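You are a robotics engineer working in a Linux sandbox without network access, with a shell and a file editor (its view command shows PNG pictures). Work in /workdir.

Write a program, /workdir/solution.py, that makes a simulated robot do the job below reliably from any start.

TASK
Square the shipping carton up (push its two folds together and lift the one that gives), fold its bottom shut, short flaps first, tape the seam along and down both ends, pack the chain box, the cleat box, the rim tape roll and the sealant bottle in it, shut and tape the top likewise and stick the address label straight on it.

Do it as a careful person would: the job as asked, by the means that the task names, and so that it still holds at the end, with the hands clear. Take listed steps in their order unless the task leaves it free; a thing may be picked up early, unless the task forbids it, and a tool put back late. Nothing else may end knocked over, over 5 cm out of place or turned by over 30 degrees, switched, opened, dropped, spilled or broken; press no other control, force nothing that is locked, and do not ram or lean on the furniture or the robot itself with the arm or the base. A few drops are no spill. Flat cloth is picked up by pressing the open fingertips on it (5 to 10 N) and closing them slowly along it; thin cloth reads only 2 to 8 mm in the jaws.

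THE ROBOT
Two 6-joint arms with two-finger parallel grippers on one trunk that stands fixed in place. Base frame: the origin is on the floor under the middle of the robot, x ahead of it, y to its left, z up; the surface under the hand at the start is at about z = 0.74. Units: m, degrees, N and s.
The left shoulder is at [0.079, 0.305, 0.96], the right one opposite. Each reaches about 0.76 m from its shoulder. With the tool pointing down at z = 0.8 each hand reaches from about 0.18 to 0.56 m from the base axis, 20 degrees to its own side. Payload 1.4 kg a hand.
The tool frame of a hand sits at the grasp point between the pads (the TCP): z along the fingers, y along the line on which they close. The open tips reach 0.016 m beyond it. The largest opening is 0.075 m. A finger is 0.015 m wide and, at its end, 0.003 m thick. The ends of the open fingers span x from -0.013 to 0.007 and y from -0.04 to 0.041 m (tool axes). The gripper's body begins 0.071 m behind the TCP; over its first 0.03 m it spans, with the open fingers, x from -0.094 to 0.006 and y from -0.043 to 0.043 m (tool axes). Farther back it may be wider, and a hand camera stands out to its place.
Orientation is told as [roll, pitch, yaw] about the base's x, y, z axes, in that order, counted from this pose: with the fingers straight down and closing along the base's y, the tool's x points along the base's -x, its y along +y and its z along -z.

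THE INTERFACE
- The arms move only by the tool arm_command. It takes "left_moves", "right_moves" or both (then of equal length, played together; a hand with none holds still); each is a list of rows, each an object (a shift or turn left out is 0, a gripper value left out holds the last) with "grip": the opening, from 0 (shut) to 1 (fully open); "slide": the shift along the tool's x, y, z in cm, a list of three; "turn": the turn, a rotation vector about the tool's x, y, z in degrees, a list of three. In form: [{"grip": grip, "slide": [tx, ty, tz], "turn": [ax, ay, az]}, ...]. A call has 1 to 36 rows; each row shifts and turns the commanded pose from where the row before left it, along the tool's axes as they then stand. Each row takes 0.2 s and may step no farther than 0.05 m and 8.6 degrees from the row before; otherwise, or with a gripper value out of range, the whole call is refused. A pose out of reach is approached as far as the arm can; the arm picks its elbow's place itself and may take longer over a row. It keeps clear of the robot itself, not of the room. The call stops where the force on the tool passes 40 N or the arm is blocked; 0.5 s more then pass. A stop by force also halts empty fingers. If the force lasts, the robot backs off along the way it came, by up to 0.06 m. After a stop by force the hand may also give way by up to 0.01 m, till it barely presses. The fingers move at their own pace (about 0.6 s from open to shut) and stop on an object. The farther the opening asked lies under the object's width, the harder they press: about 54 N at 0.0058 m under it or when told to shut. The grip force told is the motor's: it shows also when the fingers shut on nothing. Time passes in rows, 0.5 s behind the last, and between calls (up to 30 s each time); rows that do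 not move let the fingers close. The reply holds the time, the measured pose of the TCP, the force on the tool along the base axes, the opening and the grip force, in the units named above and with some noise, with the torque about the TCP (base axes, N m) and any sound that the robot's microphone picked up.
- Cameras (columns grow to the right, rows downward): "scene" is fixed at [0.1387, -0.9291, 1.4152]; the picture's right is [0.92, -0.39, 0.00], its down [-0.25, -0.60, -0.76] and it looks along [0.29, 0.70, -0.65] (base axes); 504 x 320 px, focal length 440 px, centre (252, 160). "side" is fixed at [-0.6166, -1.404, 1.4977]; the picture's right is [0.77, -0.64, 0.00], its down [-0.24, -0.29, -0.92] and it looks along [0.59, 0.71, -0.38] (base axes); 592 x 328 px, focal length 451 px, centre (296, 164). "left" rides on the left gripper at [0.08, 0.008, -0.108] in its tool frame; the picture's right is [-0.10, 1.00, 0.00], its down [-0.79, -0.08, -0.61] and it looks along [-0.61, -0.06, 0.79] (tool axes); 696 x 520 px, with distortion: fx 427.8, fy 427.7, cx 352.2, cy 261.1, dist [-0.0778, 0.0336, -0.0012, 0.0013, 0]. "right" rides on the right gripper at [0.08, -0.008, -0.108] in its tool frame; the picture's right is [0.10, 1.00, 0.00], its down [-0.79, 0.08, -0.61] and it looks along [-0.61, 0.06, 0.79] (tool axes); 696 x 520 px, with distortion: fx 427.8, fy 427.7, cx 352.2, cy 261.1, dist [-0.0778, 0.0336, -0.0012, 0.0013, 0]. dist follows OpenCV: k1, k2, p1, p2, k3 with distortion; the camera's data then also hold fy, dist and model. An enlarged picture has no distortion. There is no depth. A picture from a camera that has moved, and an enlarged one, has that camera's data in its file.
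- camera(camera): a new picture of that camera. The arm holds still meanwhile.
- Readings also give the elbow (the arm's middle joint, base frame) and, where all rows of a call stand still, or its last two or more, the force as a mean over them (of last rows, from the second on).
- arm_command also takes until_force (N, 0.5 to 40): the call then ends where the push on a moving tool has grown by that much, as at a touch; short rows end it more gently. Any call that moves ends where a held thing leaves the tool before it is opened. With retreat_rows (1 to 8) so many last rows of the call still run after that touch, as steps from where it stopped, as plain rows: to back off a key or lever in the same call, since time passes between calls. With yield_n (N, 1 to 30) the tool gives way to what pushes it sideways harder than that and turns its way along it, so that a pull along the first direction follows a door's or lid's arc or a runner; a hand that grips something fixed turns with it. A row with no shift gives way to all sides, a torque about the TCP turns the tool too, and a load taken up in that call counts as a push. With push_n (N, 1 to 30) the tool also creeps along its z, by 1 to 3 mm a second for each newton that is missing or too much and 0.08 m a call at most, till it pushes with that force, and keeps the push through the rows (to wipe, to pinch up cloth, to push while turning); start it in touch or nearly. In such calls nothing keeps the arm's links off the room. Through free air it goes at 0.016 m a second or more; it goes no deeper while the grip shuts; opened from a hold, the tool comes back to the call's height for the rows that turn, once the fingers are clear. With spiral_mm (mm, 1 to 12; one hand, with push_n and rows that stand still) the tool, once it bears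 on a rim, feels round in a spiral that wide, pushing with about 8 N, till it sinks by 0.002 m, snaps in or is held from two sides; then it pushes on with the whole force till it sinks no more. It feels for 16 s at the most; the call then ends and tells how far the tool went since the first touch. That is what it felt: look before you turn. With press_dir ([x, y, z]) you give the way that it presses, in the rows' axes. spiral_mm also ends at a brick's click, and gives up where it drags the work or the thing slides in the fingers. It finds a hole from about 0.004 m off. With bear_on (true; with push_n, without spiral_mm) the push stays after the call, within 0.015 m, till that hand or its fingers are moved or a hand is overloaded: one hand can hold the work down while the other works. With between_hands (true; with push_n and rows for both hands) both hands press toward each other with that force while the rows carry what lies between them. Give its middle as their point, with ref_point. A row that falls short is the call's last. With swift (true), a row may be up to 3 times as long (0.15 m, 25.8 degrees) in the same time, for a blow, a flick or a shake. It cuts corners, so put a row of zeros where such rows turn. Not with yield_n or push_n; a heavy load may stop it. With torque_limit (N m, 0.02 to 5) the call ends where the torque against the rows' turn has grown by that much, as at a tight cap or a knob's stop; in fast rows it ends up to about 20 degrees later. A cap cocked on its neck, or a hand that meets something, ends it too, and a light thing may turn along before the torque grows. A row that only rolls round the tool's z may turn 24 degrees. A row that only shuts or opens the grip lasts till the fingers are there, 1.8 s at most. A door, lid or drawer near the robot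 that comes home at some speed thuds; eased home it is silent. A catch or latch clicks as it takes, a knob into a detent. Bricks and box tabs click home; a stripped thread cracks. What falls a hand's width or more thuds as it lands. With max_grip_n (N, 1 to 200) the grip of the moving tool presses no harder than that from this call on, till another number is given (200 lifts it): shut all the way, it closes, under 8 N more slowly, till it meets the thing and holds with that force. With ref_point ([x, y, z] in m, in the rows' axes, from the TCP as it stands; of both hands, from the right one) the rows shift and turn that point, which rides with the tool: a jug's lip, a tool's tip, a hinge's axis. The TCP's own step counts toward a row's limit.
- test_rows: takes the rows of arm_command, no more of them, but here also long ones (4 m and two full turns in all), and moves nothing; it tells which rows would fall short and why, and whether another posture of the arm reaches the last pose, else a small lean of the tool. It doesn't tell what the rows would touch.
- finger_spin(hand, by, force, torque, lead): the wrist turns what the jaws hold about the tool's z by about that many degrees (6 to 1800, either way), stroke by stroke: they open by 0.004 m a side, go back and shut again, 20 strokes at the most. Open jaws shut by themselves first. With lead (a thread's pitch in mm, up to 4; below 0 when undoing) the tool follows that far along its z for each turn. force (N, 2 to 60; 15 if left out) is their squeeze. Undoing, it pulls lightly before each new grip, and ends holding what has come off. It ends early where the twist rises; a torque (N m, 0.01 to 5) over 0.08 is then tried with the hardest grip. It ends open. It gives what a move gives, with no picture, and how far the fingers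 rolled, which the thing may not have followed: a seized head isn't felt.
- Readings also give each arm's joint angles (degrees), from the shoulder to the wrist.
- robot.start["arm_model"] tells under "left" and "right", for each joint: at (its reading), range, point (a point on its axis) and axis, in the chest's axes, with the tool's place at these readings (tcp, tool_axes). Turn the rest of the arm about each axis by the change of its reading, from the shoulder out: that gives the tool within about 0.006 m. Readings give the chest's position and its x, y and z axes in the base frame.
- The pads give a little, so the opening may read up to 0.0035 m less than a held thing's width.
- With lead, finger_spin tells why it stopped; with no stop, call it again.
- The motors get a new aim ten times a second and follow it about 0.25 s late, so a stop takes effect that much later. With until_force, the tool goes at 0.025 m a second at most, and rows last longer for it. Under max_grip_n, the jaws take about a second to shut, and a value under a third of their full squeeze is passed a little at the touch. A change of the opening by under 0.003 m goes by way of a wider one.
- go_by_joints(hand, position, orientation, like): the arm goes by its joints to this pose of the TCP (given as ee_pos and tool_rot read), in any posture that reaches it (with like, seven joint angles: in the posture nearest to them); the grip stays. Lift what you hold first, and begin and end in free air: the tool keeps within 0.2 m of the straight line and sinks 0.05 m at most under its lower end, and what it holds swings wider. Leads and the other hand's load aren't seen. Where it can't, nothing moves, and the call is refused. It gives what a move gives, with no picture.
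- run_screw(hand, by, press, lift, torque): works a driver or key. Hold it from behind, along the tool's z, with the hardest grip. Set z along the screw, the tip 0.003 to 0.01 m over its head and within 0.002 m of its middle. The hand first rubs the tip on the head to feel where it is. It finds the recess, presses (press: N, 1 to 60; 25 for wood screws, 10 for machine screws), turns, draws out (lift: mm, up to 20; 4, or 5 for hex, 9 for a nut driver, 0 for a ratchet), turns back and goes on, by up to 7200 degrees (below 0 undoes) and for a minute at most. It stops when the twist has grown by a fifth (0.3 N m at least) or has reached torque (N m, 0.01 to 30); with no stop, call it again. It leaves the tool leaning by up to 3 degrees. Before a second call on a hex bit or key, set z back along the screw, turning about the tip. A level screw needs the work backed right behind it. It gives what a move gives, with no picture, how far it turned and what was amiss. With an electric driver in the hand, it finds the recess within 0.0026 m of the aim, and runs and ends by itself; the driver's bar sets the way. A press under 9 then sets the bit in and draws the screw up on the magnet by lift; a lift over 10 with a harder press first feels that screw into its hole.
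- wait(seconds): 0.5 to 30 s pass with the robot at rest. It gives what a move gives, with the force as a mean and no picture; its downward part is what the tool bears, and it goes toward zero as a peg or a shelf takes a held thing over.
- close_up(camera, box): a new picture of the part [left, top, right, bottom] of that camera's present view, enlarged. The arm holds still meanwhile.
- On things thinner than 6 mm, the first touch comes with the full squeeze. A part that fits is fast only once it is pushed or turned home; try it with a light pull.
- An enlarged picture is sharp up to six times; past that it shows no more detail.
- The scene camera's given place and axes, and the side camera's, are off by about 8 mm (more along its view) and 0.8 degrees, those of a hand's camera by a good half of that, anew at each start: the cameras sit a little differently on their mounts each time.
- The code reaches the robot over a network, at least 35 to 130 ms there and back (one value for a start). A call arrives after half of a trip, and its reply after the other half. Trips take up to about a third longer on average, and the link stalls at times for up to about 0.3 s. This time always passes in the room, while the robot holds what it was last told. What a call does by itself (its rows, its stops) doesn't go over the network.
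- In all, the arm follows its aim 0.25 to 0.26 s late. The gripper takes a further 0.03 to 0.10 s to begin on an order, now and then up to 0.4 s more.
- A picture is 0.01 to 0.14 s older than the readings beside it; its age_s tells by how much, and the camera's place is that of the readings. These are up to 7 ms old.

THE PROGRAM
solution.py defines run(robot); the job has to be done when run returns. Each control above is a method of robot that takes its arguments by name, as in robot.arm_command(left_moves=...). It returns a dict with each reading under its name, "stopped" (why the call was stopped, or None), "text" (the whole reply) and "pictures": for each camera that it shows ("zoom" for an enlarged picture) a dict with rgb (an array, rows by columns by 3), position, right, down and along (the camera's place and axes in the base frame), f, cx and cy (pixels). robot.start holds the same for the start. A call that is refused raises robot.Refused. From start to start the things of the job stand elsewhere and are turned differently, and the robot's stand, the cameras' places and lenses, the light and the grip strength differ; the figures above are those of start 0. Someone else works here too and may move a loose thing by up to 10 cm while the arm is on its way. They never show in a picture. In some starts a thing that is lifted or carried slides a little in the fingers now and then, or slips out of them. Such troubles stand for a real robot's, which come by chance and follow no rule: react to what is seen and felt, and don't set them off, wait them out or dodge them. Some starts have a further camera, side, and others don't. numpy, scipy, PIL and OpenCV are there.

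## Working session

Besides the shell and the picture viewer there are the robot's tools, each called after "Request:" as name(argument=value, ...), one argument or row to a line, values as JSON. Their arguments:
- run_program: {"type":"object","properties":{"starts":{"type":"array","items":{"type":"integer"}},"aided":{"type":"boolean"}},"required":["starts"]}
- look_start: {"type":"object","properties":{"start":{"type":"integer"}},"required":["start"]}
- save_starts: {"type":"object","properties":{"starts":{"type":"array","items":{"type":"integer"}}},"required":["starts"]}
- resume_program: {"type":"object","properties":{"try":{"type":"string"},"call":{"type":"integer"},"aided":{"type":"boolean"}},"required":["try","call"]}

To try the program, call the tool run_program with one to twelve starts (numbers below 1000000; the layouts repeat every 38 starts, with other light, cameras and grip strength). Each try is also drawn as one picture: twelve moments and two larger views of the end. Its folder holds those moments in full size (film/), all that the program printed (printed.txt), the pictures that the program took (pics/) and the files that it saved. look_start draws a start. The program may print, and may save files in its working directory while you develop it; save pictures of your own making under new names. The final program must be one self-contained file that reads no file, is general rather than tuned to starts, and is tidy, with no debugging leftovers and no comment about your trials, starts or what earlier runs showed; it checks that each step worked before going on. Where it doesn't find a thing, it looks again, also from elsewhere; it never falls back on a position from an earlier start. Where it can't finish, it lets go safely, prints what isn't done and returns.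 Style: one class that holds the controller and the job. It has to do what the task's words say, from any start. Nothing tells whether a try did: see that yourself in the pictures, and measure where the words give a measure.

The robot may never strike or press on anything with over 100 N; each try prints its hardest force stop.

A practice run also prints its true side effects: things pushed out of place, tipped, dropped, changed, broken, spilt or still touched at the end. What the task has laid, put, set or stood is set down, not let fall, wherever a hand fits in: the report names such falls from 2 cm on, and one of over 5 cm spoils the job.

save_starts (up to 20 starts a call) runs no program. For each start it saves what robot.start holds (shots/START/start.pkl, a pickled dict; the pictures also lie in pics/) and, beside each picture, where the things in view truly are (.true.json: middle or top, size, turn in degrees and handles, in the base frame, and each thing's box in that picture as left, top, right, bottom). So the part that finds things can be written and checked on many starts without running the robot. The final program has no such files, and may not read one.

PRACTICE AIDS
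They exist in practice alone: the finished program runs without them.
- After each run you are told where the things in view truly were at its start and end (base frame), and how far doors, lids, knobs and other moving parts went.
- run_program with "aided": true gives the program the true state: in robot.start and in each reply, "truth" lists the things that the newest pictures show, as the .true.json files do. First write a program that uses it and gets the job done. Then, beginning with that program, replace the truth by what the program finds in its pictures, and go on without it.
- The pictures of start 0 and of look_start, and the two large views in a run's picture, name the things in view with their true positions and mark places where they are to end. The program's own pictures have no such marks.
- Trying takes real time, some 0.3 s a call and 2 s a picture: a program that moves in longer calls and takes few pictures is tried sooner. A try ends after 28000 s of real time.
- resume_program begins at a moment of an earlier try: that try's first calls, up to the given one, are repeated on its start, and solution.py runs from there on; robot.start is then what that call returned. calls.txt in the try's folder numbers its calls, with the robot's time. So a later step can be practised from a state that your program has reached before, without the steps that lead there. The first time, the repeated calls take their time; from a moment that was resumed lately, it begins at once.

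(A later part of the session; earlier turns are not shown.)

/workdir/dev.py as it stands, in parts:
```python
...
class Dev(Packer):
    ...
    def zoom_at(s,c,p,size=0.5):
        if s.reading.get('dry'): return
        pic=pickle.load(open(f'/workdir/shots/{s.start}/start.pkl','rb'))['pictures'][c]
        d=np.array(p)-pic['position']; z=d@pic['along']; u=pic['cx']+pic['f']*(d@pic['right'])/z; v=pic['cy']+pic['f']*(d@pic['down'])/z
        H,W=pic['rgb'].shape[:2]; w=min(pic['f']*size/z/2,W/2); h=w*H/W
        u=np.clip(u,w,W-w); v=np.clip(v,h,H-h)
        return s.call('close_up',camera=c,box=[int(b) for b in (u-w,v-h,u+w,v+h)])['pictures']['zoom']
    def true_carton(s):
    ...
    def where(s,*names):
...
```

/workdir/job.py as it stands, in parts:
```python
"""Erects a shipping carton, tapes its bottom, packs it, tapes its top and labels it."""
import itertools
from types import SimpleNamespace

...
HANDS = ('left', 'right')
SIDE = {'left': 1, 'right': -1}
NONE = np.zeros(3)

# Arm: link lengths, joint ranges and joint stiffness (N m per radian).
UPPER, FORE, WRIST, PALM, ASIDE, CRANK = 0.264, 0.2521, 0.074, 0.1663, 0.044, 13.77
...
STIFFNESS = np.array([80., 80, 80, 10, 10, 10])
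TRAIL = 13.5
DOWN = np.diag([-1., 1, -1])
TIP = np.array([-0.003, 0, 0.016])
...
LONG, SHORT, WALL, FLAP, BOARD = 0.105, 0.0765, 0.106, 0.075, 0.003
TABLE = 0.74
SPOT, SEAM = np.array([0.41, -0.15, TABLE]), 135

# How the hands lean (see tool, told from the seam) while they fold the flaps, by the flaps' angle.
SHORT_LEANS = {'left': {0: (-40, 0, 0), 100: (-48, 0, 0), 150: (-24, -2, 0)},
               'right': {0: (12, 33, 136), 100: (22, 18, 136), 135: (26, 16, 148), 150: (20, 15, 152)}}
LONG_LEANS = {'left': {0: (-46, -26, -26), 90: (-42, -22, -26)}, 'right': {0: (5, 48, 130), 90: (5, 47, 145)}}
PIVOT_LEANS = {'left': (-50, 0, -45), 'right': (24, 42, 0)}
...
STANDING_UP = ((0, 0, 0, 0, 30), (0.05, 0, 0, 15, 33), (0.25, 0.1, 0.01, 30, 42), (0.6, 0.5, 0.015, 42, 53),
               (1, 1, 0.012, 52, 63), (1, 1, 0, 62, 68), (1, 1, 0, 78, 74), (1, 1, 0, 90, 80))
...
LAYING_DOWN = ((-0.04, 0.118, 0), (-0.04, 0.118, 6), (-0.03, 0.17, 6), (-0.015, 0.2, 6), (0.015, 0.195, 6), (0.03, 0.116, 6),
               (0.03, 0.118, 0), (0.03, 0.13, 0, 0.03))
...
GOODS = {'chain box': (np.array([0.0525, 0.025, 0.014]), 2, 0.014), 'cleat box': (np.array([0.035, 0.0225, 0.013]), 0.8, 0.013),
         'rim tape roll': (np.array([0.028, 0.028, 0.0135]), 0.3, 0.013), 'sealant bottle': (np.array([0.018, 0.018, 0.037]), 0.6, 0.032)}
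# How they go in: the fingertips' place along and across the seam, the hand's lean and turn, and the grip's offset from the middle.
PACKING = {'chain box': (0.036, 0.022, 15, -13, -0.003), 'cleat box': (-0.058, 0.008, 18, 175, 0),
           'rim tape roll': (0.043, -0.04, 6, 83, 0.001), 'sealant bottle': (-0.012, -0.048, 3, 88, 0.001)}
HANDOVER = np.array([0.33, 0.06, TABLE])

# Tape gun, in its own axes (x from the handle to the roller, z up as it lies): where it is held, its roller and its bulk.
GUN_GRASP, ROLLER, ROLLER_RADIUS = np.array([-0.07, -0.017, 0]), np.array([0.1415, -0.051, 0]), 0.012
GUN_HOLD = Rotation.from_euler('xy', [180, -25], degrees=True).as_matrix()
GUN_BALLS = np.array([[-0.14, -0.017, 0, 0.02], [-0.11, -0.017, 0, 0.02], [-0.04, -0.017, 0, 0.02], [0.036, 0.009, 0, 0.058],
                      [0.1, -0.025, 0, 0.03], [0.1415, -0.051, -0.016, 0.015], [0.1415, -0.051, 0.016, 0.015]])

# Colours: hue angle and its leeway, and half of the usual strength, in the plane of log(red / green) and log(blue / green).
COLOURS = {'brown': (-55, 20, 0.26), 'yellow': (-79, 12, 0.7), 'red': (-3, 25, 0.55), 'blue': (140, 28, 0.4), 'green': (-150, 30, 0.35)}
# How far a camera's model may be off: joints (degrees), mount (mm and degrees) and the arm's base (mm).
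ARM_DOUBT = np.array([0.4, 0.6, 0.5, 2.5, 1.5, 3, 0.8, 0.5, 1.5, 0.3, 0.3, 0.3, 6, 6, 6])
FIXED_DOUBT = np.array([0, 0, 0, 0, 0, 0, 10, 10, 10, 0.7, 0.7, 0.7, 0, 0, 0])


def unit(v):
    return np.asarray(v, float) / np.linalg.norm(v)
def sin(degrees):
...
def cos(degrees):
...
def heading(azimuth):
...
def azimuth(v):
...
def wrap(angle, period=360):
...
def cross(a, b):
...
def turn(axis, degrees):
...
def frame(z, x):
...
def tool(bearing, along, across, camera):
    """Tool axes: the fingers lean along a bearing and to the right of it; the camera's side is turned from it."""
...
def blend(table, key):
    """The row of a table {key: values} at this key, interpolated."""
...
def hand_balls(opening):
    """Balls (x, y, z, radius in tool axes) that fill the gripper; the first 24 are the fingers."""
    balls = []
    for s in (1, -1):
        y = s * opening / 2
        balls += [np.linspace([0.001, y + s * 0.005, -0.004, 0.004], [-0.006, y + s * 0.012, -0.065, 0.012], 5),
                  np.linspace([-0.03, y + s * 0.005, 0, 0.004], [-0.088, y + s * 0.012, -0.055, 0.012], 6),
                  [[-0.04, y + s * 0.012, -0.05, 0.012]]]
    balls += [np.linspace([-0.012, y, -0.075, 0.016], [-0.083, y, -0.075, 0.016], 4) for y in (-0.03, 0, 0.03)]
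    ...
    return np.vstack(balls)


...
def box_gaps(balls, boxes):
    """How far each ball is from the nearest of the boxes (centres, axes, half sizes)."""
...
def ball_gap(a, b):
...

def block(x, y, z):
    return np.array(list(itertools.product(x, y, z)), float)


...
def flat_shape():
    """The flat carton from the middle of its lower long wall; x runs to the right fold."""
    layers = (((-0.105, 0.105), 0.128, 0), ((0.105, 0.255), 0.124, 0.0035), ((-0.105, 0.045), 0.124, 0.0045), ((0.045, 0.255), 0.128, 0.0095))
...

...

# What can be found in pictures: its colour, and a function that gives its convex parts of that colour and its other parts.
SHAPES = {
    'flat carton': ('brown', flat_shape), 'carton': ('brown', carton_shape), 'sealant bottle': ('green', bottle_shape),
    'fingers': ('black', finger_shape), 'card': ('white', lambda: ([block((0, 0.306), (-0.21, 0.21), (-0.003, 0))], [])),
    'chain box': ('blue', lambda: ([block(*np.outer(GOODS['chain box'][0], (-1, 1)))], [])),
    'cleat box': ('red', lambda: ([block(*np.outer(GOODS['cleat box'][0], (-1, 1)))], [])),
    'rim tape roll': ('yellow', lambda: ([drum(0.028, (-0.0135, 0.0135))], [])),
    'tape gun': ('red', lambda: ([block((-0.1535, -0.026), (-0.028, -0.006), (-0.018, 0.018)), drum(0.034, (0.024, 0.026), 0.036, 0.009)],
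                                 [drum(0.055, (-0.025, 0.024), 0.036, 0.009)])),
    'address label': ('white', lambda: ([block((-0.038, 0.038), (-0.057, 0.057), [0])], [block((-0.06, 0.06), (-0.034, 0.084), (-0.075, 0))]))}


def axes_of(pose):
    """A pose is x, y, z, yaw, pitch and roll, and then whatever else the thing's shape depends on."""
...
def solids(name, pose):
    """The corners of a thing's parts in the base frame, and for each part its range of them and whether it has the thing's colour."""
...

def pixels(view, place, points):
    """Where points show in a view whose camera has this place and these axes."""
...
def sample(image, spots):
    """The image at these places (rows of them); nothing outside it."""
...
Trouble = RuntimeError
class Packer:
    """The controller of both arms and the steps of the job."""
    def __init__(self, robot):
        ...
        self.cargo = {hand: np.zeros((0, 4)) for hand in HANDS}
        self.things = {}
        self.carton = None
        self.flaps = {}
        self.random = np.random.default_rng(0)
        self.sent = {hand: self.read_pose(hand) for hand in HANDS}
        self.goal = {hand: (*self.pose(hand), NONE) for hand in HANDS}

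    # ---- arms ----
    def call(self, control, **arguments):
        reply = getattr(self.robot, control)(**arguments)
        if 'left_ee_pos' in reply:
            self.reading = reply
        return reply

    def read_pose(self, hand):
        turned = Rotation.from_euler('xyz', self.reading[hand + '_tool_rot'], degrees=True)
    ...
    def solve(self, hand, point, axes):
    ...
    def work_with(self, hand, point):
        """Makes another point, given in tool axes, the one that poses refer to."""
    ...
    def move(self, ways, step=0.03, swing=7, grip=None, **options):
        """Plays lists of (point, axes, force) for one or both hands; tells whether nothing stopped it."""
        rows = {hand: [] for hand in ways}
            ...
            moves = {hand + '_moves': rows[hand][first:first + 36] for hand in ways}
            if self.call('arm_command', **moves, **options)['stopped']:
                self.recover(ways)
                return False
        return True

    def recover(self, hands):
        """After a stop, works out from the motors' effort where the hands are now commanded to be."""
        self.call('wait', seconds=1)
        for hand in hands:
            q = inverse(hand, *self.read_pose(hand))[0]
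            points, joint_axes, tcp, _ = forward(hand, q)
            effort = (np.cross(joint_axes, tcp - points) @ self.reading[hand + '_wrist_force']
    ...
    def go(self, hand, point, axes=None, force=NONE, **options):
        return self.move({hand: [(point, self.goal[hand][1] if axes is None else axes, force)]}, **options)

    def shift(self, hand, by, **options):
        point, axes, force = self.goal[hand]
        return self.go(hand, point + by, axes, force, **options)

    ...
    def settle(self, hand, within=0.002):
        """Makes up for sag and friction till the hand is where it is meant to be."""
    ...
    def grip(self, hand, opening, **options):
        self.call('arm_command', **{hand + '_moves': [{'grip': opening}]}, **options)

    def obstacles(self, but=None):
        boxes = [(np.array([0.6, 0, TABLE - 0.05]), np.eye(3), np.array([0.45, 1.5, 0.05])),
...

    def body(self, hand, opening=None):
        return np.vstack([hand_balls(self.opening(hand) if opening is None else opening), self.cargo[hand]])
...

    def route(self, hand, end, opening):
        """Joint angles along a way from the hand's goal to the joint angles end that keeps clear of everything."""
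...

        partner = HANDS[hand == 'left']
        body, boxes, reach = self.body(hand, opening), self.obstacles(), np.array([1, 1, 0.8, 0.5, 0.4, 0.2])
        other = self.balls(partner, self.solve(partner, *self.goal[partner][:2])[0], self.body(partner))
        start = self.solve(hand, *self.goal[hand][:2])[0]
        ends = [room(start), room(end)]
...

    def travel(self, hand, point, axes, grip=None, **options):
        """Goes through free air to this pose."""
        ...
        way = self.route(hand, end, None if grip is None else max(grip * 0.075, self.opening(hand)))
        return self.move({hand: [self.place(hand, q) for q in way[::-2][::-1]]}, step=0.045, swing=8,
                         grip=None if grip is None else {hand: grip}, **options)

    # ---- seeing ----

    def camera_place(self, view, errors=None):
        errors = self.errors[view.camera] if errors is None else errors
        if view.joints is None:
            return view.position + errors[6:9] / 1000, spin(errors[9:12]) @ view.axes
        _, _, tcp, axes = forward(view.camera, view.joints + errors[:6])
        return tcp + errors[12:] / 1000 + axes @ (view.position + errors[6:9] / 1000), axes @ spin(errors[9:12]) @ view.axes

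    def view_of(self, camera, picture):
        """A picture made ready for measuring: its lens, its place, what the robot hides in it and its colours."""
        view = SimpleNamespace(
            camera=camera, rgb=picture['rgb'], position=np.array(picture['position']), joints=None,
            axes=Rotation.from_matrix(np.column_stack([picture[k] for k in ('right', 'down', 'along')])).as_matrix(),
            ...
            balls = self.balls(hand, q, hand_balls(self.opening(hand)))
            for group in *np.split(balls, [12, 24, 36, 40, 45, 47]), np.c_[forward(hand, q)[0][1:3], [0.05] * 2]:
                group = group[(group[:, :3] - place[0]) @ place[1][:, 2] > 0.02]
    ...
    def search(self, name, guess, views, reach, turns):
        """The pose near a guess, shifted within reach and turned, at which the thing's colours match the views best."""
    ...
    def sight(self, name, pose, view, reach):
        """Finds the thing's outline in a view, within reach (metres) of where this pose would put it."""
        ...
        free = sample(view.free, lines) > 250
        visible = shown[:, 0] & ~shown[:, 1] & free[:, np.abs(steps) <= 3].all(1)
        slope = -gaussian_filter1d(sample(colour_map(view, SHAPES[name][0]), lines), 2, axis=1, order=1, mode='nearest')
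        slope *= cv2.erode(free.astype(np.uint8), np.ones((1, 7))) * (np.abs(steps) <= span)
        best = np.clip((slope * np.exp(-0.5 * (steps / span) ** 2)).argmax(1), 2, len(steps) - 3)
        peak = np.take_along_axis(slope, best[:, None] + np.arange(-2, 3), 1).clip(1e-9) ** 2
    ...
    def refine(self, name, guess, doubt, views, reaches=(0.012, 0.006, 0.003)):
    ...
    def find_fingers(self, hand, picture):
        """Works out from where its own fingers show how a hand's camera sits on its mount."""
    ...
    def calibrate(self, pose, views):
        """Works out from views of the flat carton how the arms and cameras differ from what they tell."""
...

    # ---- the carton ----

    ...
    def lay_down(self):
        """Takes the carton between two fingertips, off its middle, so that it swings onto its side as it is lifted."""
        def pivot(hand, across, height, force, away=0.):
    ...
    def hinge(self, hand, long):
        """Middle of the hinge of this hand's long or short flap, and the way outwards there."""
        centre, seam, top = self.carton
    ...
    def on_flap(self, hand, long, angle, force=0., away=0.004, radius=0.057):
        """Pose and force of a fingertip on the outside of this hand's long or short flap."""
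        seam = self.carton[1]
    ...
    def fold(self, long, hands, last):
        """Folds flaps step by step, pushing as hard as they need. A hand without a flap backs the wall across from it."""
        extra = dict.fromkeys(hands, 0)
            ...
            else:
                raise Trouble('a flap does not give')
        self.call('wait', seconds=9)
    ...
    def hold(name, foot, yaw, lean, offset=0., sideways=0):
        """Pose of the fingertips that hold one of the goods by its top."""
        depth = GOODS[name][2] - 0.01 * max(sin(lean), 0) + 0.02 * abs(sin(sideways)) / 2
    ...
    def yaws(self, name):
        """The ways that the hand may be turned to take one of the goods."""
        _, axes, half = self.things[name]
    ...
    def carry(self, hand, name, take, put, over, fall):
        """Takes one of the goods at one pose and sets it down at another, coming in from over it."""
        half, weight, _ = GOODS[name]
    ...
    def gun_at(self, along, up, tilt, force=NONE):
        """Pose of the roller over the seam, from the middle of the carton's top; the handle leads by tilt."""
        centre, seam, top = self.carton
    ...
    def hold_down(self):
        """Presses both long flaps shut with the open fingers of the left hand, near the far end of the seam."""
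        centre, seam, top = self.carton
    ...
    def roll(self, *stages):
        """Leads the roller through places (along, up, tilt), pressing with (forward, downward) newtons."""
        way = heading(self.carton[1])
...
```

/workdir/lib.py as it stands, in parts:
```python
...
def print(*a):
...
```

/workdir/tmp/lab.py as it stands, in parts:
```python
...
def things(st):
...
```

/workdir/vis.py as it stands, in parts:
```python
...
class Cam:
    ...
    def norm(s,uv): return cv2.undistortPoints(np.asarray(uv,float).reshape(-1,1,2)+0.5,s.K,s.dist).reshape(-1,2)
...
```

```bash
cd /workdir; cp job.py tmp/job_v2.py; python3 - <<'E'
s=open('job.py').read()
def rep(a,b,n=1):
    global s
    assert s.count(a)>=1,a
    s=s.replace(a,b)
def between(a,b): return s[s.index(a):s.index(b)]

# ---- constants and helpers
rep("SPOT, SEAM = np.array([0.41, -0.15, TABLE]), 135\n","""SPOT, SEAM = np.array([0.41, -0.15, TABLE]), 135
HANDOVER = np.array([0.34, 0.05, TABLE])
FLAPS = (('left', False), ('right', False), ('left', True), ('right', True))
""")
rep("HANDOVER = np.array([0.33, 0.06, TABLE])\n","")
rep("ARM_DOUBT = np.array(","""ARM_DOUBT = np.array(""")
rep("""FIXED_DOUBT = np.array([0, 0, 0, 0, 0, 0, 10, 10, 10, 0.7, 0.7, 0.7, 0, 0, 0])
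""","""FIXED_DOUBT = np.array([0, 0, 0, 0, 0, 0, 10, 10, 10, 0.7, 0.7, 0.7, 0, 0, 0])
# How far a thing's pose may be off when it stands on the table.
DOUBT = np.array([0.02, 0.02, 0.001, 10, 0, 0, 0, 5, 0.002, 4, 4, 4, 4])
""")
rep('''"""Balls (x, y, z, radius in tool axes) that fill the gripper; the first 24 are the fingers."""''','''"""Balls (x, y, z, radius in tool axes) that fill the gripper; the first 30 are the fingers."""''')
rep("""                  [[-0.04, y + s * 0.012, -0.05, 0.012]]]""","""                  [[-0.04, y + s * 0.012, -0.05, 0.012]], [[x, y + s * 0.002, z, 0.002] for x, z in ((0.003, 0.014), (-0.009, 0.014), (-0.017, 0.008))]]""")
rep("np.split(balls, [12, 24, 36, 40, 45, 47])","np.split(balls, [15, 30, 42, 46, 51, 53])")
rep('''def block(x, y, z):''','''def hidden(points, eye, boxes):
    """Which of the points one of the boxes hides from an eye."""
    rays = points[:, None] + unit(eye - points.mean(0)) * np.arange(0.012, min(np.linalg.norm(eye - points[0]), 0.3), 0.012)[:, None]
    return box_gaps(np.insert(rays.reshape(-1, 3), 3, 0.004, axis=1), boxes).reshape(len(points), -1).min(1) < 0


def block(x, y, z):''')
rep("""    'address label': ('white', lambda: ([block((-0.038, 0.038), (-0.057, 0.057), [0])], [block((-0.06, 0.06), (-0.034, 0.084), (-0.075, 0))]))}
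""","""    'address label': ('white', lambda: ([LABEL], [block((-0.06, 0.06), (-0.034, 0.084), (-0.075, 0))])),
    'loose label': ('white', lambda: ([LABEL], []))}
""")
rep("# What can be found in pictures","LABEL = block((-0.038, 0.038), (-0.057, 0.057), [0])\n# What can be found in pictures")
rep('''def pixels(view, place, points):''','''def bounds(name, pose):
    """Boxes (centre, axes, half sizes) that enclose a thing's parts."""
    boxes = []
    if name == 'carton':
        top = pose[6] + WALL
        for angle, out, width in zip(pose[9:], (X * LONG, -X * LONG, -Y * SHORT, Y * SHORT), (SHORT, SHORT, LONG, LONG)):
            along = Z * cos(angle) - unit(out) * sin(angle)
            boxes += [(out + Z * top / 2, frame(Z, out), np.array([BOARD, width, top / 2])),
                      (out + Z * top + along * FLAP / 2, frame(along, unit(out) + Z), np.array([BOARD, width, FLAP / 2]))]
    else:
        parts = sum(SHAPES[name][1](), [])
        boxes = [((part.max(0) + part.min(0)) / 2, np.eye(3), np.ptp(part, axis=0) / 2)
                 for part in (parts if len(parts) < 4 else [np.vstack(parts)])]
    axes = axes_of(pose)
    return [(pose[:3] + axes @ centre, axes @ own, half) for centre, own, half in boxes]


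def stack(boxes):
    return [np.array(part) for part in zip(*boxes)]


def goods_balls(name, pose):
    """Balls that roughly fill one of the goods."""
    half = GOODS[name][0]
    return np.insert(pose[:3] + block(*np.outer(half - min(half), (-1, 0, 1))) @ axes_of(pose).T, 3, min(half), axis=1)


def pixels(view, place, points):''')

# ---- arms
rep("""        self.things = {}
        self.carton = None
        self.flaps = {}
""","""        self.things = {}
        self.fixtures = [(np.array([0.6, 0, TABLE - 0.05]), np.eye(3), np.array([0.45, 1.5, 0.05]))]
        self.lenses = {}
        self.front = self.bare = self.gun_home = None
        self.adrift = set()
        self.heard = ''
""")
rep("""        reply = getattr(self.robot, control)(**arguments)
""","""        try:
            reply = getattr(self.robot, control)(**arguments)
        except self.robot.Refused as refusal:
            raise Trouble(f'the robot refused a move: {refusal}') from refusal
        self.heard += ''.join(line for line in reply.get('text', '').splitlines() if 'heard' in line)
""")
rep('''for one or both hands; tells whether nothing stopped it."""''','''for one or both hands."""''')
rep("""            if self.call('arm_command', **moves, **options)['stopped']:
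                self.recover(ways)
                return False
        return True
""","""            self.command(**moves, **options)

    def command(self, **arguments):
        stopped = self.call('arm_command', **arguments)['stopped']
        if stopped:
            self.recover()
            raise Trouble(f'the arms stopped: {stopped}')
""")
rep("def recover(self, hands):","def recover(self):")
rep("""        self.call('wait', seconds=1)
        for hand in hands:
            q = inverse""","""        self.call('wait', seconds=1)
        self.adrift = set(HANDS)
        for hand in HANDS:
            q = inverse""")
rep("        return self.move({hand: [(point, self.goal","        self.move({hand: [(point, self.goal")
rep("        return self.go(hand, point + by","        self.go(hand, point + by")
rep("""        self.call('arm_command', **{hand + '_moves': [{'grip': opening}]}, **options)""","""        self.command(**{hand + '_moves': [{'grip': opening}]}, **options)""")
rep(between("    def obstacles(self","    def body(self"),'''    def obstacles(self, *but):
        return stack(self.fixtures + [box for name, pose in self.things.items() if name not in but for box in bounds(name, pose)])

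''')
rep('''    def route(self, hand, end, opening):''','''    def other_arm(self, hand):
        other = HANDS[hand == 'left']
        return self.balls(other, self.solve(other, *self.goal[other][:2])[0], self.body(other))

    def fit(self, hand, poses, body, boxes):
        """How well the hand fits at these poses: in millimetres of room or degrees of reach, whichever is less."""
        solved = [self.solve(hand, *pose[:2]) for pose in poses]
        margin = min(margin for _, margin in solved) - 4
        if margin < 0:
            return margin - 50
        return min(margin, *(box_gaps(self.balls(hand, q, body), boxes).min() * 1000 for q, _ in solved))

    def route(self, hand, end, opening):''')
rep("""        partner = HANDS[hand == 'left']
        body, boxes, reach = self.body(hand, opening), self.obstacles(), np.array([1, 1, 0.8, 0.5, 0.4, 0.2])
        other = self.balls(partner, self.solve(partner, *self.goal[partner][:2])[0], self.body(partner))
""","""        body, boxes, other = self.body(hand, opening), self.obstacles(), self.other_arm(hand)
""")
a=between("    def route(self","    def travel(self"); rep(a,a.replace('reach','SWAY'))
rep("TRAIL = 13.5\n","SWAY = np.array([1, 1, 0.8, 0.5, 0.4, 0.2])\nTRAIL = 13.5\n")
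rep("# Arm: link lengths, joint ranges and joint stiffness (N m per radian).","# Arm: link lengths, joint ranges, joint stiffness (N m per radian) and how much each joint moves the hand.")
rep(between("        return self.move({hand: [self.place(hand, q)","    # ---- seeing"),'''        self.move({hand: [self.place(hand, q) for q in way[::-2][::-1]]}, step=0.045, swing=8,
                  grip=None if grip is None else {hand: grip}, **options)
        if hand in self.adrift or np.linalg.norm(self.pose(hand)[0] - point) > 0.02:
            tcp, axes = self.sent[hand]
            self.call('go_by_joints', hand=hand, position=tcp.tolist(),
                      orientation=Rotation.from_matrix(axes @ DOWN).as_euler('xyz', degrees=True).tolist())
            self.adrift.discard(hand)

    def rest(self, hand):
        """Takes the hand off to its side, out of the other's way and out of the cameras' sight."""
        self.work_with(hand, TIP)
        self.travel(hand, [0.05, 0.58 * SIDE[hand], 0.98], tool(90 * SIDE[hand], 0, 0, 180))

''')

# ---- seeing
rep("""        visible = shown[:, 0] & ~shown[:, 1] & free[:, np.abs(steps) <= 3].all(1)
""","""        visible = shown[:, 0] & ~shown[:, 1] & free[:, np.abs(steps) <= 3].all(1)
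        if view.boxes is not None and visible.any():
            visible[visible] = ~hidden(mix[visible] @ corners, place[0], view.boxes)
""")
rep("position=np.array(picture['position']), joints=None,","position=np.array(picture['position']), joints=None, boxes=None,")
s=s[:s.index("    # ---- the carton ----")]
s+=open('tmp/part_b.py').read() if False else ''
open('tmp/part_a.py','w').write(s)
E
cat > tmp/part_b.py <<'E'
    # ---- looking for things ----

    def picture(self, hand):
        return self.view_of(hand, self.call('camera', camera=hand)['pictures'][hand])

    def overviews(self, points):
        """Enlarged pictures of these points from the fixed cameras."""
        views = []
        for camera in sorted(set(self.lenses) - set(HANDS)):
            lens = self.lenses[camera]
            spots, size = pixels(lens, self.camera_place(lens), points), np.array(lens.free.shape[::-1])
            if ((spots > 0) & (spots < size)).all(1).any():
                half = size * np.clip(1.25 * max(np.ptp(spots, axis=0) / size), 0.2, 1) / 2
                middle = np.clip((spots.max(0) + spots.min(0)) / 2, half, size - half)
                box = np.r_[middle - half, middle + half].round().astype(int).tolist()
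                views.append(self.view_of(camera, self.call('close_up', camera=camera, box=box)['pictures']['zoom']))
        return views

    def peer(self, hand, points, others=(), but=None):
        """Pictures these points from a place that is clear of everything and unlike those of the other views."""
        lens, body, other = self.lenses[hand], self.body(hand, 0.075), self.other_arm(hand)
        boxes, screens, middle = self.obstacles(), self.obstacles(but), (points.max(0) + points.min(0)) / 2
        now, taken = self.solve(hand, *self.goal[hand][:2])[0], [view.joints for view in others if view.camera == hand]
        near, options = 0.17 + 0.4 * np.linalg.norm(np.ptp(points, axis=0)), []
        for slant, bearing, roll, tilt, distance in self.random.uniform([0, 0, 0, 8, near], [60, 360, 360, 22, near + 0.15], (2500, 5)):
            ray = heading(bearing) * sin(slant) - Z * cos(slant)
            eye, camera = middle - ray * distance, frame(ray, heading(roll)) @ turn(X, -tilt)
            axes = camera @ lens.axes.T
            pose = eye + axes @ (self.point[hand] - lens.position), axes
            q, margin = self.solve(hand, *pose)
            if margin > 10:
                shown = (sample(lens.free, pixels(lens, (eye, camera), points)[None]) > 0).mean()
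                novelty = min([70, *(np.linalg.norm((q - old) * SWAY ** 0.5) for old in taken)])
                options.append((shown + 0.008 * novelty - 0.0015 * np.linalg.norm((q - now) * SWAY), q, pose, eye))
        best = None, -np.inf
        for worth, q, pose, eye in sorted(options, key=lambda option: -option[0]):
            balls = self.balls(hand, q, body)
            if worth > best[1] and min(box_gaps(balls, boxes).min(), ball_gap(balls, other) - 0.02) > 0.035:
                worth -= hidden(points + Z * 0.005, eye, screens).mean() + (ball_gap(np.linspace([*middle, 0.03], [*eye, 0], 12), other) < 0)
                best = max(best, (pose, worth), key=lambda option: option[1])
        if best[0] is None:
            return []
        self.travel(hand, *best[0], grip=1)
        return [self.picture(hand)]

    def find(self, name, views, guesses, reach=0.12, swing=180):
        """Looks for a thing in these views, around the guesses at its pose, and notes where it is; tells whether it was found."""
        round_, found = name in ('rim tape roll', 'sealant bottle'), []
        for view in views:
            view.boxes = self.obstacles(name)
        for guess in guesses:
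            upright = round_ and not guess[4]
            doubt = DOUBT[:len(guess)] * np.where(np.arange(len(guess)) == 3, not upright, 1)
            searched = self.search(name, guess, views, reach, [0] if upright else range(-swing, swing + 1, 6))
            if np.linalg.norm(searched[:2] - guess[:2]) > 0.04:
                searched = self.search(name, searched, views, 0.04, [0] if upright else range(-6, 7, 3))
            found += [self.refine(name, start, doubt, views) for start in (guess, searched)]
        pose, unsure, share = max(found, key=lambda fit: fit[2] - (max(fit[1][:2]) > 0.003))
        if share < 0.55 or max(unsure[:2]) > 0.003:
            return False
        self.things[name] = pose
        return True

    def look_for(self, name, guesses=None, swing=180):
        """Finds a thing that may have moved, from more and more places."""
        guesses, views = guesses or [self.things[name]], []
        points = solids(name, guesses[0])[0]
        points = points[::len(points) // 30 + 1]
        hands = ['right'] if name == 'tape gun' else HANDS if 'carton' in name else [HANDS[bool(guesses[0][1] < -0.1)]]
        for attempt in range(4):
            around = points + (points - guesses[0][:3]) * [1, 1, 0] * attempt * 0.04 / np.abs(points - guesses[0][:3]).max()
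            for hand in hands:
                views += self.peer(hand, around, views, name)
            if attempt % 2 == 0:
                views += self.overviews(around)
            if views and self.find(name, views, guesses, 0.12 + 0.1 * attempt, swing):
                return self.things[name]
        raise Trouble(f'the {name} is not to be found')

    def glance(self, name, hand):
        """Finds a thing once more from where the hand is about to take it, and gives that as a turn and a shift of the hand."""
        before = self.things[name]
        if not self.find(name, [self.picture(hand)], [before], 0.015, 6):
            raise Trouble(f'the {name} is not where it was')
        after = self.things[name]
        turned = turn(Z, after[3] - before[3])
        return lambda point, axes: (np.r_[after[:2], before[2]] + turned @ (point - before[:3]), turned @ axes)

    def check_unmoved(self, name):
        """Makes sure that the carton is still there, now that the hands have come."""
        pose, boxes = self.things[name], self.obstacles(name)
        views = [self.picture(hand) for hand in HANDS] + self.overviews(solids(name, pose)[0])
        for view in views:
            view.boxes = boxes
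        seen, _, share = self.refine(name, pose, DOUBT[:len(pose)] / 3, views)
        if share < 0.4 or np.linalg.norm(seen[:2] - pose[:2]) > 0.008:
            raise Trouble(f'the {name} is not where it was')

    def map_table(self, views):
        """Finds the table's front edge, and how far each spot of it is from things that are none of the job's."""
        cells = block(*[np.arange(0, 1, CELL)], np.arange(-0.8, 0.8, CELL), [TABLE]).reshape(round(1 / CELL), -1, 3)
        bare, steps = np.zeros(cells.shape[:2], bool), []
        for view in views:
            spots = pixels(view, self.camera_place(view), cells)
            seen = sample(view.free, spots) > 250
            logs = np.log(sample(view.rgb, spots) + 5.)
            tint = np.hypot(*(sample(part.astype(np.float32), spots) for part in view.tint))
            bare |= seen & (tint < 0.1) & (np.abs(logs.mean(2) - np.log(view.brightness + 5) + 0.1) < 0.35)
            steps.append(np.where(seen[2:] & seen[:-2], np.abs(logs[2:] - logs[:-2]).max(2).clip(0, 0.25), np.nan))
        steps, rows = np.array(steps), np.arange(round(0.1 / CELL), round(0.36 / CELL))
        self.front = (1 + rows[(np.nansum(steps, (0, 2)) / (np.isfinite(steps).sum((0, 2)) + 100))[rows].argmax()]) * CELL
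        known = box_gaps(np.insert(cells.reshape(-1, 3)[::1], 3, 0.015, axis=1), self.obstacles('table')).reshape(bare.shape) < 0
        bare = cv2.morphologyEx((bare | known | (cells[..., 0] < self.front + 0.015)).astype(np.uint8), cv2.MORPH_CLOSE, np.ones((3, 3)))
        self.bare = cv2.distanceTransform(bare, cv2.DIST_L2, 5) * CELL

    def clutter_gap(self, balls):
        """How far those of the balls that are low over the table keep from other people's things."""
        low = balls[balls[:, 2] - balls[:, 3] < TABLE + 0.035]
        return (sample(self.bare, (low[None, :, 1::-1] + [0.8, 0]) / CELL)[0] - low[:, 3]).min() if len(low) else 1

    def survey(self):
        """Pictures the table from many places, calibrates the arms and cameras, and finds everything."""
        pictures = self.robot.start['pictures']
        for hand in HANDS:
            self.find_fingers(hand, pictures[hand])
        self.lenses = {camera: self.view_of(camera, picture) for camera, picture in pictures.items()}
        views = list(self.lenses.values())
        flat = self.search('flat carton', np.array([0.45, -0.2, TABLE, -90, 0, 0]), views, 0.25, range(-60, 61, 6))
        corners = solids('flat carton', flat)[0][::3]
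        table, behind = self.fixtures[0], np.array([corners[:, 0].max(), 0, TABLE, 0, -60, 0])
        self.fixtures = [(table[0] + Z * 0.08, *table[1:]), *(bounds('card', behind + np.r_[Y * y, NONE])[0] for y in (-0.4, 0, 0.4))]
        self.rest('left')
        for _ in range(5):
            views += self.peer('right', corners, views)
        views += self.peer('right', block((0.33, 0.63), flat[1] - np.array([0.25, 0.45]), [TABLE]), views)
        self.rest('right')
        views += self.overviews(corners) + self.overviews(block((0.3, 0.8), (-0.6, 0.4), (TABLE, TABLE + 0.1)))
        for _ in range(4):
            views += self.peer('left', corners, views)
        for y in (0.2, 0.35, 0.5):
            views += self.peer('left', block((0.3, 0.45, 0.6), flat[1] + y + np.array([-0.1, 0.1]), [TABLE]), views)
        flat, share = self.calibrate(flat, views)
        if share < 0.5:
            raise Trouble('the flat carton is not to be found')
        self.goal = {hand: (*self.pose(hand), NONE) for hand in HANDS}
        self.things['flat carton'] = flat
        card = behind + np.r_[0.03, flat[1] - 0.05, 0, NONE]
        if not self.find('card', views[4:], [card + np.r_[Y * y, NONE] for y in (-0.1, 0, 0.1)], 0.1, 0):
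            self.things['card'] = card
        self.fixtures = [table, *(bounds('card', self.things['card'] + np.r_[Y * y, NONE])[0] for y in (0.72,))]
        guesses = {'tape gun': ([0.48, flat[1] - 0.4, TABLE + 0.029, 0, 0, 0], 0.2, 180),
                   'address label': ([0.55, flat[1] + 0.27, TABLE + 0.075, -90, 0, 0], 0.22, 60),
                   **{name: ([0.45, flat[1] + 0.3, TABLE + half[2], 0, 0, 0], 0.26, 90) for name, (half, _, _) in GOODS.items()}}
        for name, (guess, reach, swing) in guesses.items():
            if not self.find(name, views[4:], [np.array(guess)], reach, swing):
                self.look_for(name, [np.array(guess)], swing)
        self.map_table(views)

    # ---- the carton ----

    @property
    def carton(self):
        """The standing carton: the middle of its top, and the bearing of its seam."""
        pose = self.things['carton']
        return np.r_[pose[:2], TABLE + pose[6] + WALL] + heading(pose[3] + 90) * pose[8], pose[3]

    def look_at_carton(self):
        return self.look_for('carton', swing=30)

    def square(self):
        """Pushes the flat carton's folds together till the right one rises, and bends it on so that it springs back square."""
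        def left_at(force, lean, back=0., up=0.):
            return (start - along * (0.106 + back) + Z * (0.003 + up), tool(flat[3] + 90, *lean, 180),
                    along * force - Z * 5 * (up == 0))

        def right_at(angle, lean, force=NONE, back=0., up=0.):
            return (start + along * (0.102 + 0.15 * cos(angle) + back) + Z * (0.0095 - 0.005 * min(angle / 8, 1) + 0.15 * sin(angle) + up),
                    turn(across, -0.1 * min(angle, 90)) @ tool(flat[3] + 90, *lean, 180), force)

        def best_lean(hand, poses):
            body, boxes = self.body(hand, 0), self.obstacles('flat carton')
            return max(itertools.product(range(-10, 51, 5), SIDE[hand] * np.array([26, 32, 38])),
                       key=lambda lean: min(self.fit(hand, poses(lean), body, boxes), 10) - abs(lean[0] - 15) / 10 + abs(lean[1]) / 4)

        flat = self.look_for('flat carton', swing=30)
        along, across = heading(flat[3]), heading(flat[3] + 90)
        start = np.r_[flat[:2], TABLE] - across * 0.015
        left = best_lean('left', lambda lean: [left_at(0, lean, 0.01, 0.012), left_at(0, lean, 0.02, 0.04)])
        right = best_lean('right', lambda lean: [right_at(0, lean, NONE, 0.015, 0.008), right_at(70, lean), right_at(140, lean)])
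        self.travel('left', *left_at(0, left, 0.012, 0.03)[:2], grip=0, max_grip_n=200)
        self.travel('right', *right_at(0, right, NONE, 0.015, 0.03)[:2], grip=0, max_grip_n=200)
        self.check_unmoved('flat carton')
        self.move({'left': [left_at(0, left, 0.007, 0.01), left_at(0, left, 0.007)],
                   'right': [right_at(0, right, NONE, 0.015, 0.005), right_at(0, right, -Z * 3, 0.015, -0.0065)]}, step=0.004)
        touch = self.pose('right')[0][2] - self.goal['right'][0][2]
        self.go('right', *right_at(0, right, NONE, 0.012, touch))
        self.settle('right', 0.001)
        lift = self.goal['right'][2] * Z
        for force in (5, 10, 16):
            self.move({'left': [left_at(force, left)], 'right': [right_at(0, right, lift - along * force, 0, touch)]}, step=0.003)
            if (self.pose('right')[0] - self.pose('left')[0]) @ along < 0.335:
                raise Trouble('a fingertip has slipped over its fold')
        start = start + along * ((self.pose('left')[0] - start) @ along + 0.106)
        for angle in (8, 16, 25, 40, 60, 80, 100):
            force = -unit(along * (0.21 + 0.15 * cos(angle)) + Z * 0.15 * sin(angle)) * np.interp(angle, (15, 40, 90), (16, 10, 4.5))
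            self.move({'left': [left_at(-force @ along, left)], 'right': [right_at(angle, right, force, 0, touch)]}, step=0.008)
            if np.linalg.norm(self.pose('right')[0] - self.goal['right'][0]) > 0.035:
                raise Trouble('the carton does not open')
        del self.things['flat carton']
        self.things['carton'] = np.r_[start + along * 0.005 + across * 0.143 + Z * (SHORT + BOARD / 2), flat[3] + 180, 0, -90, FLAP, 4, 0, 0, 0, 0, 0]
        self.move({'left': [left_at(2, left)], 'right': [right_at(100, right, -along - Z * 5)]}, step=0.008)
        self.move({'left': [left_at(0, left, 0.001, 0.003), left_at(0, left, 0.02, 0.03), left_at(0, left, 0.06, 0.12)]}, step=0.015)
        self.rest('left')
        self.move({'right': [right_at(angle, right, -along * 0.8 * (angle > 134) - Z * force) for angle, force in
                             ((110, 5), (120, 3.5), (135, 2.5), (145, 2), (130, 1.2), (115, 0.8), (100, 0.8))]}, step=0.006)
        self.go('right', *right_at(95, right, NONE, 0, 0.04))

    def stand_up(self):
        """Pinches the upper flap of the lying carton and stands the carton on the spot."""
        def way(side, first):
            poses = []
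            for a, b, lift, tilt, pitch in STANDING_UP:
                along = heading(bearing + (SEAM - 90 - bearing) * b)
                axes = frame(along * cos(max(pitch, first)) - Z * sin(max(pitch, first)), cross(along, Z) * side)
                at = (start + (end - start) * a + along * (width * sin(tilt) - length * cos(tilt))
                      + Z * (lift + length * sin(tilt) + width * cos(tilt)))
                poses.append((at - (axes[:, 2] if tilt else along) * 0.048, axes))
            return [(poses[0][0] - poses[0][1][:, 2] * 0.06, poses[0][1]), *poses]

        lying = self.look_at_carton()
        if abs(lying[7]) > 20:
            raise Trouble('the carton is not square')
        width, length, bearing = 2 * SHORT, lying[6] + WALL, wrap(lying[3] - 90)
        start, end = np.r_[lying[:2], TABLE + 0.001] - heading(lying[3]) * SHORT * sin(lying[7]), SPOT - heading(SEAM - 90) * SHORT
        self.rest('left')
        self.work_with('right', NONE)
        poses = max((way(side, first) for first in (30, 35, 40, 45) for side in (1, -1)), key=lambda w: min(self.margin('right', w), 8))
        self.travel('right', *poses[0], grip=0.8)
        self.check_unmoved('carton')
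        self.go('right', *poses[1], step=0.012)
        self.grip('right', 0, max_grip_n=200)
        self.things['carton'] = np.r_[SPOT, SEAM, 0, 0, lying[6:]]
        self.move({'right': poses[2:]}, step=0.015, swing=4)
        self.grip('right', 0.45)
        self.shift('right', -self.goal['right'][1][:, 2] * 0.055)
        self.work_with('right', TIP)

    def lay_down(self):
        """Takes the carton between two fingertips, off its middle, so that it swings onto its side as it is lifted."""
        def pivot(hand, across, height, force, away=0.):
            out = heading(seam) * SIDE[hand]
            return (centre + heading(seam - 90) * across + Z * height + out * (LONG + 0.004 + away),
                    tool(seam, *PIVOT_LEANS[hand]), -out * force)

        standing = self.look_at_carton()
        centre, seam = np.r_[self.carton[0][:2], TABLE], standing[3]
        self.rest('right')
        for hand in HANDS:
            self.travel(hand, *pivot(hand, -0.04, 0.118, 0, 0.025)[:2], grip=0)
        self.check_unmoved('carton')
        self.move({hand: [pivot(hand, *stage) for stage in LAYING_DOWN] for hand in HANDS}, step=0.007)
        self.things['carton'] = np.r_[centre + heading(seam - 90) * 0.093 + Z * (SHORT + BOARD / 2), seam, 0, -90, np.zeros(7)]

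    def hinge(self, hand, long):
        """Middle of the hinge of this hand's long or short flap, and the way outwards there."""
        top, seam = self.carton
        out = heading(seam - 90 * long) * SIDE[hand]
        return top - Z * 0.004 * (not long) + out * (SHORT if long else LONG), out

    def on_flap(self, hand, long, angle, force=0., away=0.004, radius=0.057):
        """Pose and force of a fingertip on the outside of this hand's long or short flap."""
        seam = self.carton[1]
        hinge, out = self.hinge(hand, long)
        along, normal = Z * cos(angle) - out * sin(angle), out * cos(angle) + Z * sin(angle)
        aside = heading(seam - 90) * 0.005 * (not long)
        return (hinge + aside + along * radius + normal * away,
                tool(seam, *blend((LONG_LEANS if long else SHORT_LEANS)[hand], angle)), -normal * force)

    def fold(self, long, hands, last):
        """Folds flaps step by step, pushing as hard as they need. A hand without a flap backs the wall across from it."""
        extra = dict.fromkeys(hands, 0)
        for angle in (0, 10, 20, 29, *np.linspace(40, last, last // 14)):
            usual = (6.5 if long else 4.7) * min(angle / 22, 1)
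            for _ in range(6):
                ways = {hand: [self.on_flap(hand, long, angle, usual + extra[hand])] for hand in hands}
                for backer in set(HANDS) - set(hands):
                    out = self.hinge(backer, long)[1]
                    ways[backer] = [self.on_flap(backer, long, 0, ways[hands[0]][0][2] @ out, radius=-0.012)]
                self.move(ways, step=0.008)
                lags = []
                for hand in hands:
                    lag, missing = self.lag(hand, self.on_flap(hand, long, angle, 1)[2])
                    extra[hand] = np.clip(extra[hand] + missing, -min(usual, 2), 7 * (angle > 0))
                    lags.append(lag)
                if max(lags) < 0.005 or angle == 0:
                    break
            else:
                raise Trouble('a flap does not give')
        self.call('wait', seconds=9)
        rest = 0.6 * last
        self.move({hand: [*(self.on_flap(hand, long, rest + (last - rest) * a, usual * a) for a in (0.75, 0.5, 0.25, 0)),
                          self.on_flap(hand, long, rest - 8, away=0.014)] for hand in hands}, step=0.012)
        for hand in hands:
            self.things['carton'][9 + FLAPS.index((hand, long))] = rest
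        for backer in set(HANDS) - set(hands):
            self.go(backer, *self.on_flap(backer, long, 0, away=0.03, radius=0)[:2])

    def fold_short_flaps(self):
        self.look_at_carton()
        self.rest('right')
        for hand in HANDS:
            self.travel(hand, *self.on_flap(hand, False, 0, away=0.022)[:2], grip=0, max_grip_n=200)
        self.check_unmoved('carton')
        self.fold(False, HANDS, 148)

    def fold_long_flaps(self):
        self.look_at_carton()
        self.rest('right')
        for hand, backer in (HANDS, HANDS[::-1]):
            self.travel(hand, *self.on_flap(hand, True, 0, away=0.022)[:2], grip=0)
            self.travel(backer, *self.on_flap(backer, True, 0, away=0.022, radius=-0.012)[:2], grip=0)
            self.fold(True, [hand], 88)

    # ---- the goods ----

    @staticmethod
    def hold(name, pose, yaw, lean, offset=0., sideways=0):
        """Pose of the fingertips that hold one of the goods by its top."""
        half, _, depth = GOODS[name]
        depth += 0.01 * (abs(sin(sideways)) - max(sin(lean), 0))
        return np.r_[pose[:2], TABLE + 2 * half[2] - depth] + heading(yaw) * offset, tool(yaw, lean, sideways, 0)

    @staticmethod
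    def yaws(name, pose):
        """The ways that the hand may be turned to take one of the goods."""
        half = GOODS[name][0]
        return range(0, 360, 15) if half[0] == half[1] else pose[3] + np.array([0, 180])

    def grasps(self, hand, name, pose, styles, boxes):
        """The best way for a hand to take one of the goods at a pose: its worth, its style, the jaws' opening and the hand's pose."""
        options = []
        for play in (0.018, 0.01):
            opening = 2 * GOODS[name][0][1] + play
            body = hand_balls(opening)
            for style, yaw in itertools.product(styles, self.yaws(name, pose)):
                at, axes = self.hold(name, pose, yaw, *style)
                room = self.fit(hand, [(at, axes), (at + Z * 0.05, axes)], body, boxes)
                if room > -50:
                    room = min(room, 1000 * self.clutter_gap(self.balls(hand, self.solve(hand, at, axes)[0], body)) + 3)
                options.append((min(room, 6) + 200 * (play - 0.018) - abs(style[2]) / 10 - abs(style[0]) / 40, style, opening, (at, axes)))
        return max(options, key=lambda option: option[0])

    def packing_grasp(self, name, pose, boxes):
        return self.grasps('right', name, pose, [(PACKING[name][2], PACKING[name][4], 0)], boxes)

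    def any_grasp(self, name):
        """The hand that takes one of the goods best, and its grasp."""
        styles, boxes = list(itertools.product((-30, -15, 0, 15), [0], (0, -15, 15, -30, 30))), self.obstacles(name)
        return max(((hand, self.grasps(hand, name, self.things[name], styles, boxes)) for hand in HANDS), key=lambda way: way[1][0])

    def carry(self, hand, name, opening, take, put, over, fall):
        """Takes one of the goods at one pose and sets it down at another, coming in from over it."""
        half, weight, _ = GOODS[name]
        self.rest(HANDS[hand == 'left'])
        self.travel(hand, take[0] + Z * 0.05, take[1], grip=opening / 0.075)
        take = self.glance(name, hand)(*take)
        self.go(hand, take[0] + Z * 0.022, take[1], step=0.012)
        self.settle(hand)
        self.shift(hand, -Z * 0.022, step=0.008)
        self.grip(hand, 0, max_grip_n=25)
        if abs(self.opening(hand) - 2 * half[1] + 0.001) > 0.008:
            raise Trouble(f'the {name} is not in the jaws as it should be')
        balls = goods_balls(name, self.things[name])
        self.cargo[hand] = np.c_[TIP + (balls[:, :3] - take[0]) @ take[1], balls[:, 3]]
        self.load[hand] = weight, self.cargo[hand][:, :3].mean(0)
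        pose = self.things.pop(name)
        try:
            self.go(hand, take[0] + Z * 0.06, step=0.015)
            self.travel(hand, put[0] + Z * over, put[1])
            self.settle(hand)
            self.shift(hand, -Z * (over - fall - 0.015), step=0.012)
            self.settle(hand)
            self.shift(hand, -Z * 0.015, step=0.006)
        finally:
            point, axes = self.pose(hand)
            self.things[name] = np.r_[(point + axes @ (self.load[hand][1] - TIP))[:2], pose[2],
                                      pose[3] + azimuth(axes[:, 1]) - azimuth(take[1][:, 1]), pose[4:]]
            self.load[hand], self.cargo[hand] = (0, NONE), np.zeros((0, 4))
        self.move({hand: [self.goal[hand]]}, grip={hand: (self.opening(hand) + 0.009) / 0.075})
        self.go(hand, put[0] + Z * over, step=0.012)

    def set_aside(self, name, zones, worth):
        """Moves one of the goods to the free place outside the zones that is worth most."""
        hand, (_, (lean, _, _), opening, take) = self.any_grasp(name)
        boxes, height = self.obstacles(name), GOODS[name][0][2]
        others = [part[1:] for part in boxes]
        places = []
        for x, y, yaw in block(np.arange(self.front + 0.035, 0.6, 0.02), np.arange(-0.4, 0.5, 0.02), np.arange(0, 180, 30)):
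            pose = np.array([x, y, TABLE + height, yaw, 0, 0])
            balls = goods_balls(name, pose)
            room = min(box_gaps(balls, others).min(), self.clutter_gap(balls))
            if room > 0.012 and balls[:, 0].min() > self.front + 0.005 and (not zones or box_gaps(balls, stack(zones)).min() > 0.008):
                places.append((200 * min(room, 0.04) + worth(pose), pose))
        best = -np.inf, None, None
        for merit, pose in sorted(places, key=lambda place: -place[0]):
            if merit + 6 > best[0]:
                room, _, _, put = self.grasps(hand, name, pose, [(lean, 0, 0)], boxes)
                if room > 0 and not zones:
                    room = min(room, self.packing_grasp(name, pose, boxes)[0])
                if room > 0:
                    best = max(best, (merit + room, pose, put), key=lambda option: option[0])
        if best[1] is None:
            raise Trouble(f'there is no free place for the {name}')
        self.carry(hand, name, opening, take, best[2], 0.06, 0.001)

    def clear(self):
        """Moves the goods that lie where the carton is to be worked on."""
        def zones(name):
            flat, reach = self.things['flat carton'], 0.03 + 2 * GOODS[name][0][2]
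            return [(SPOT, turn(Z, SEAM), np.array([0.185, 0.15, 0.3])),
                    (flat[:3] + heading(flat[3]) * 0.075, axes_of(flat), np.array([0.18 + reach, 0.135, 0.3]))]

        for _ in range(2 * len(GOODS)):
            names = [name for name in GOODS if box_gaps(goods_balls(name, self.things[name]), stack(zones(name))).min() < 0]
            if not names:
                return
            name = max(names, key=lambda name: self.any_grasp(name)[1][0])
            start = self.look_for(name)
            self.set_aside(name, zones(name), lambda pose: 30 * min(np.linalg.norm(pose[:2] - HANDOVER[:2]), 0.12)
                           - 10 * np.linalg.norm(pose[:2] - start[:2]))
            self.look_for(name)
        raise Trouble('the table cannot be cleared')

    def pack(self, name):
        along, across, lean, camera, offset = PACKING[name]
        self.look_at_carton()
        for _ in range(3):
            worth, _, opening, take = self.packing_grasp(name, self.look_for(name), self.obstacles(name))
            if worth > -1:
                break
            self.set_aside(name, [], lambda pose: -10 * np.linalg.norm(pose[:2] - HANDOVER[:2]))
        else:
            raise Trouble(f'the right hand cannot get at the {name}')
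        top, seam = self.carton
        place = top + heading(seam) * along + heading(seam - 90) * across - heading(seam + camera) * offset
        at, axes = self.hold(name, place, seam + camera, lean, offset)
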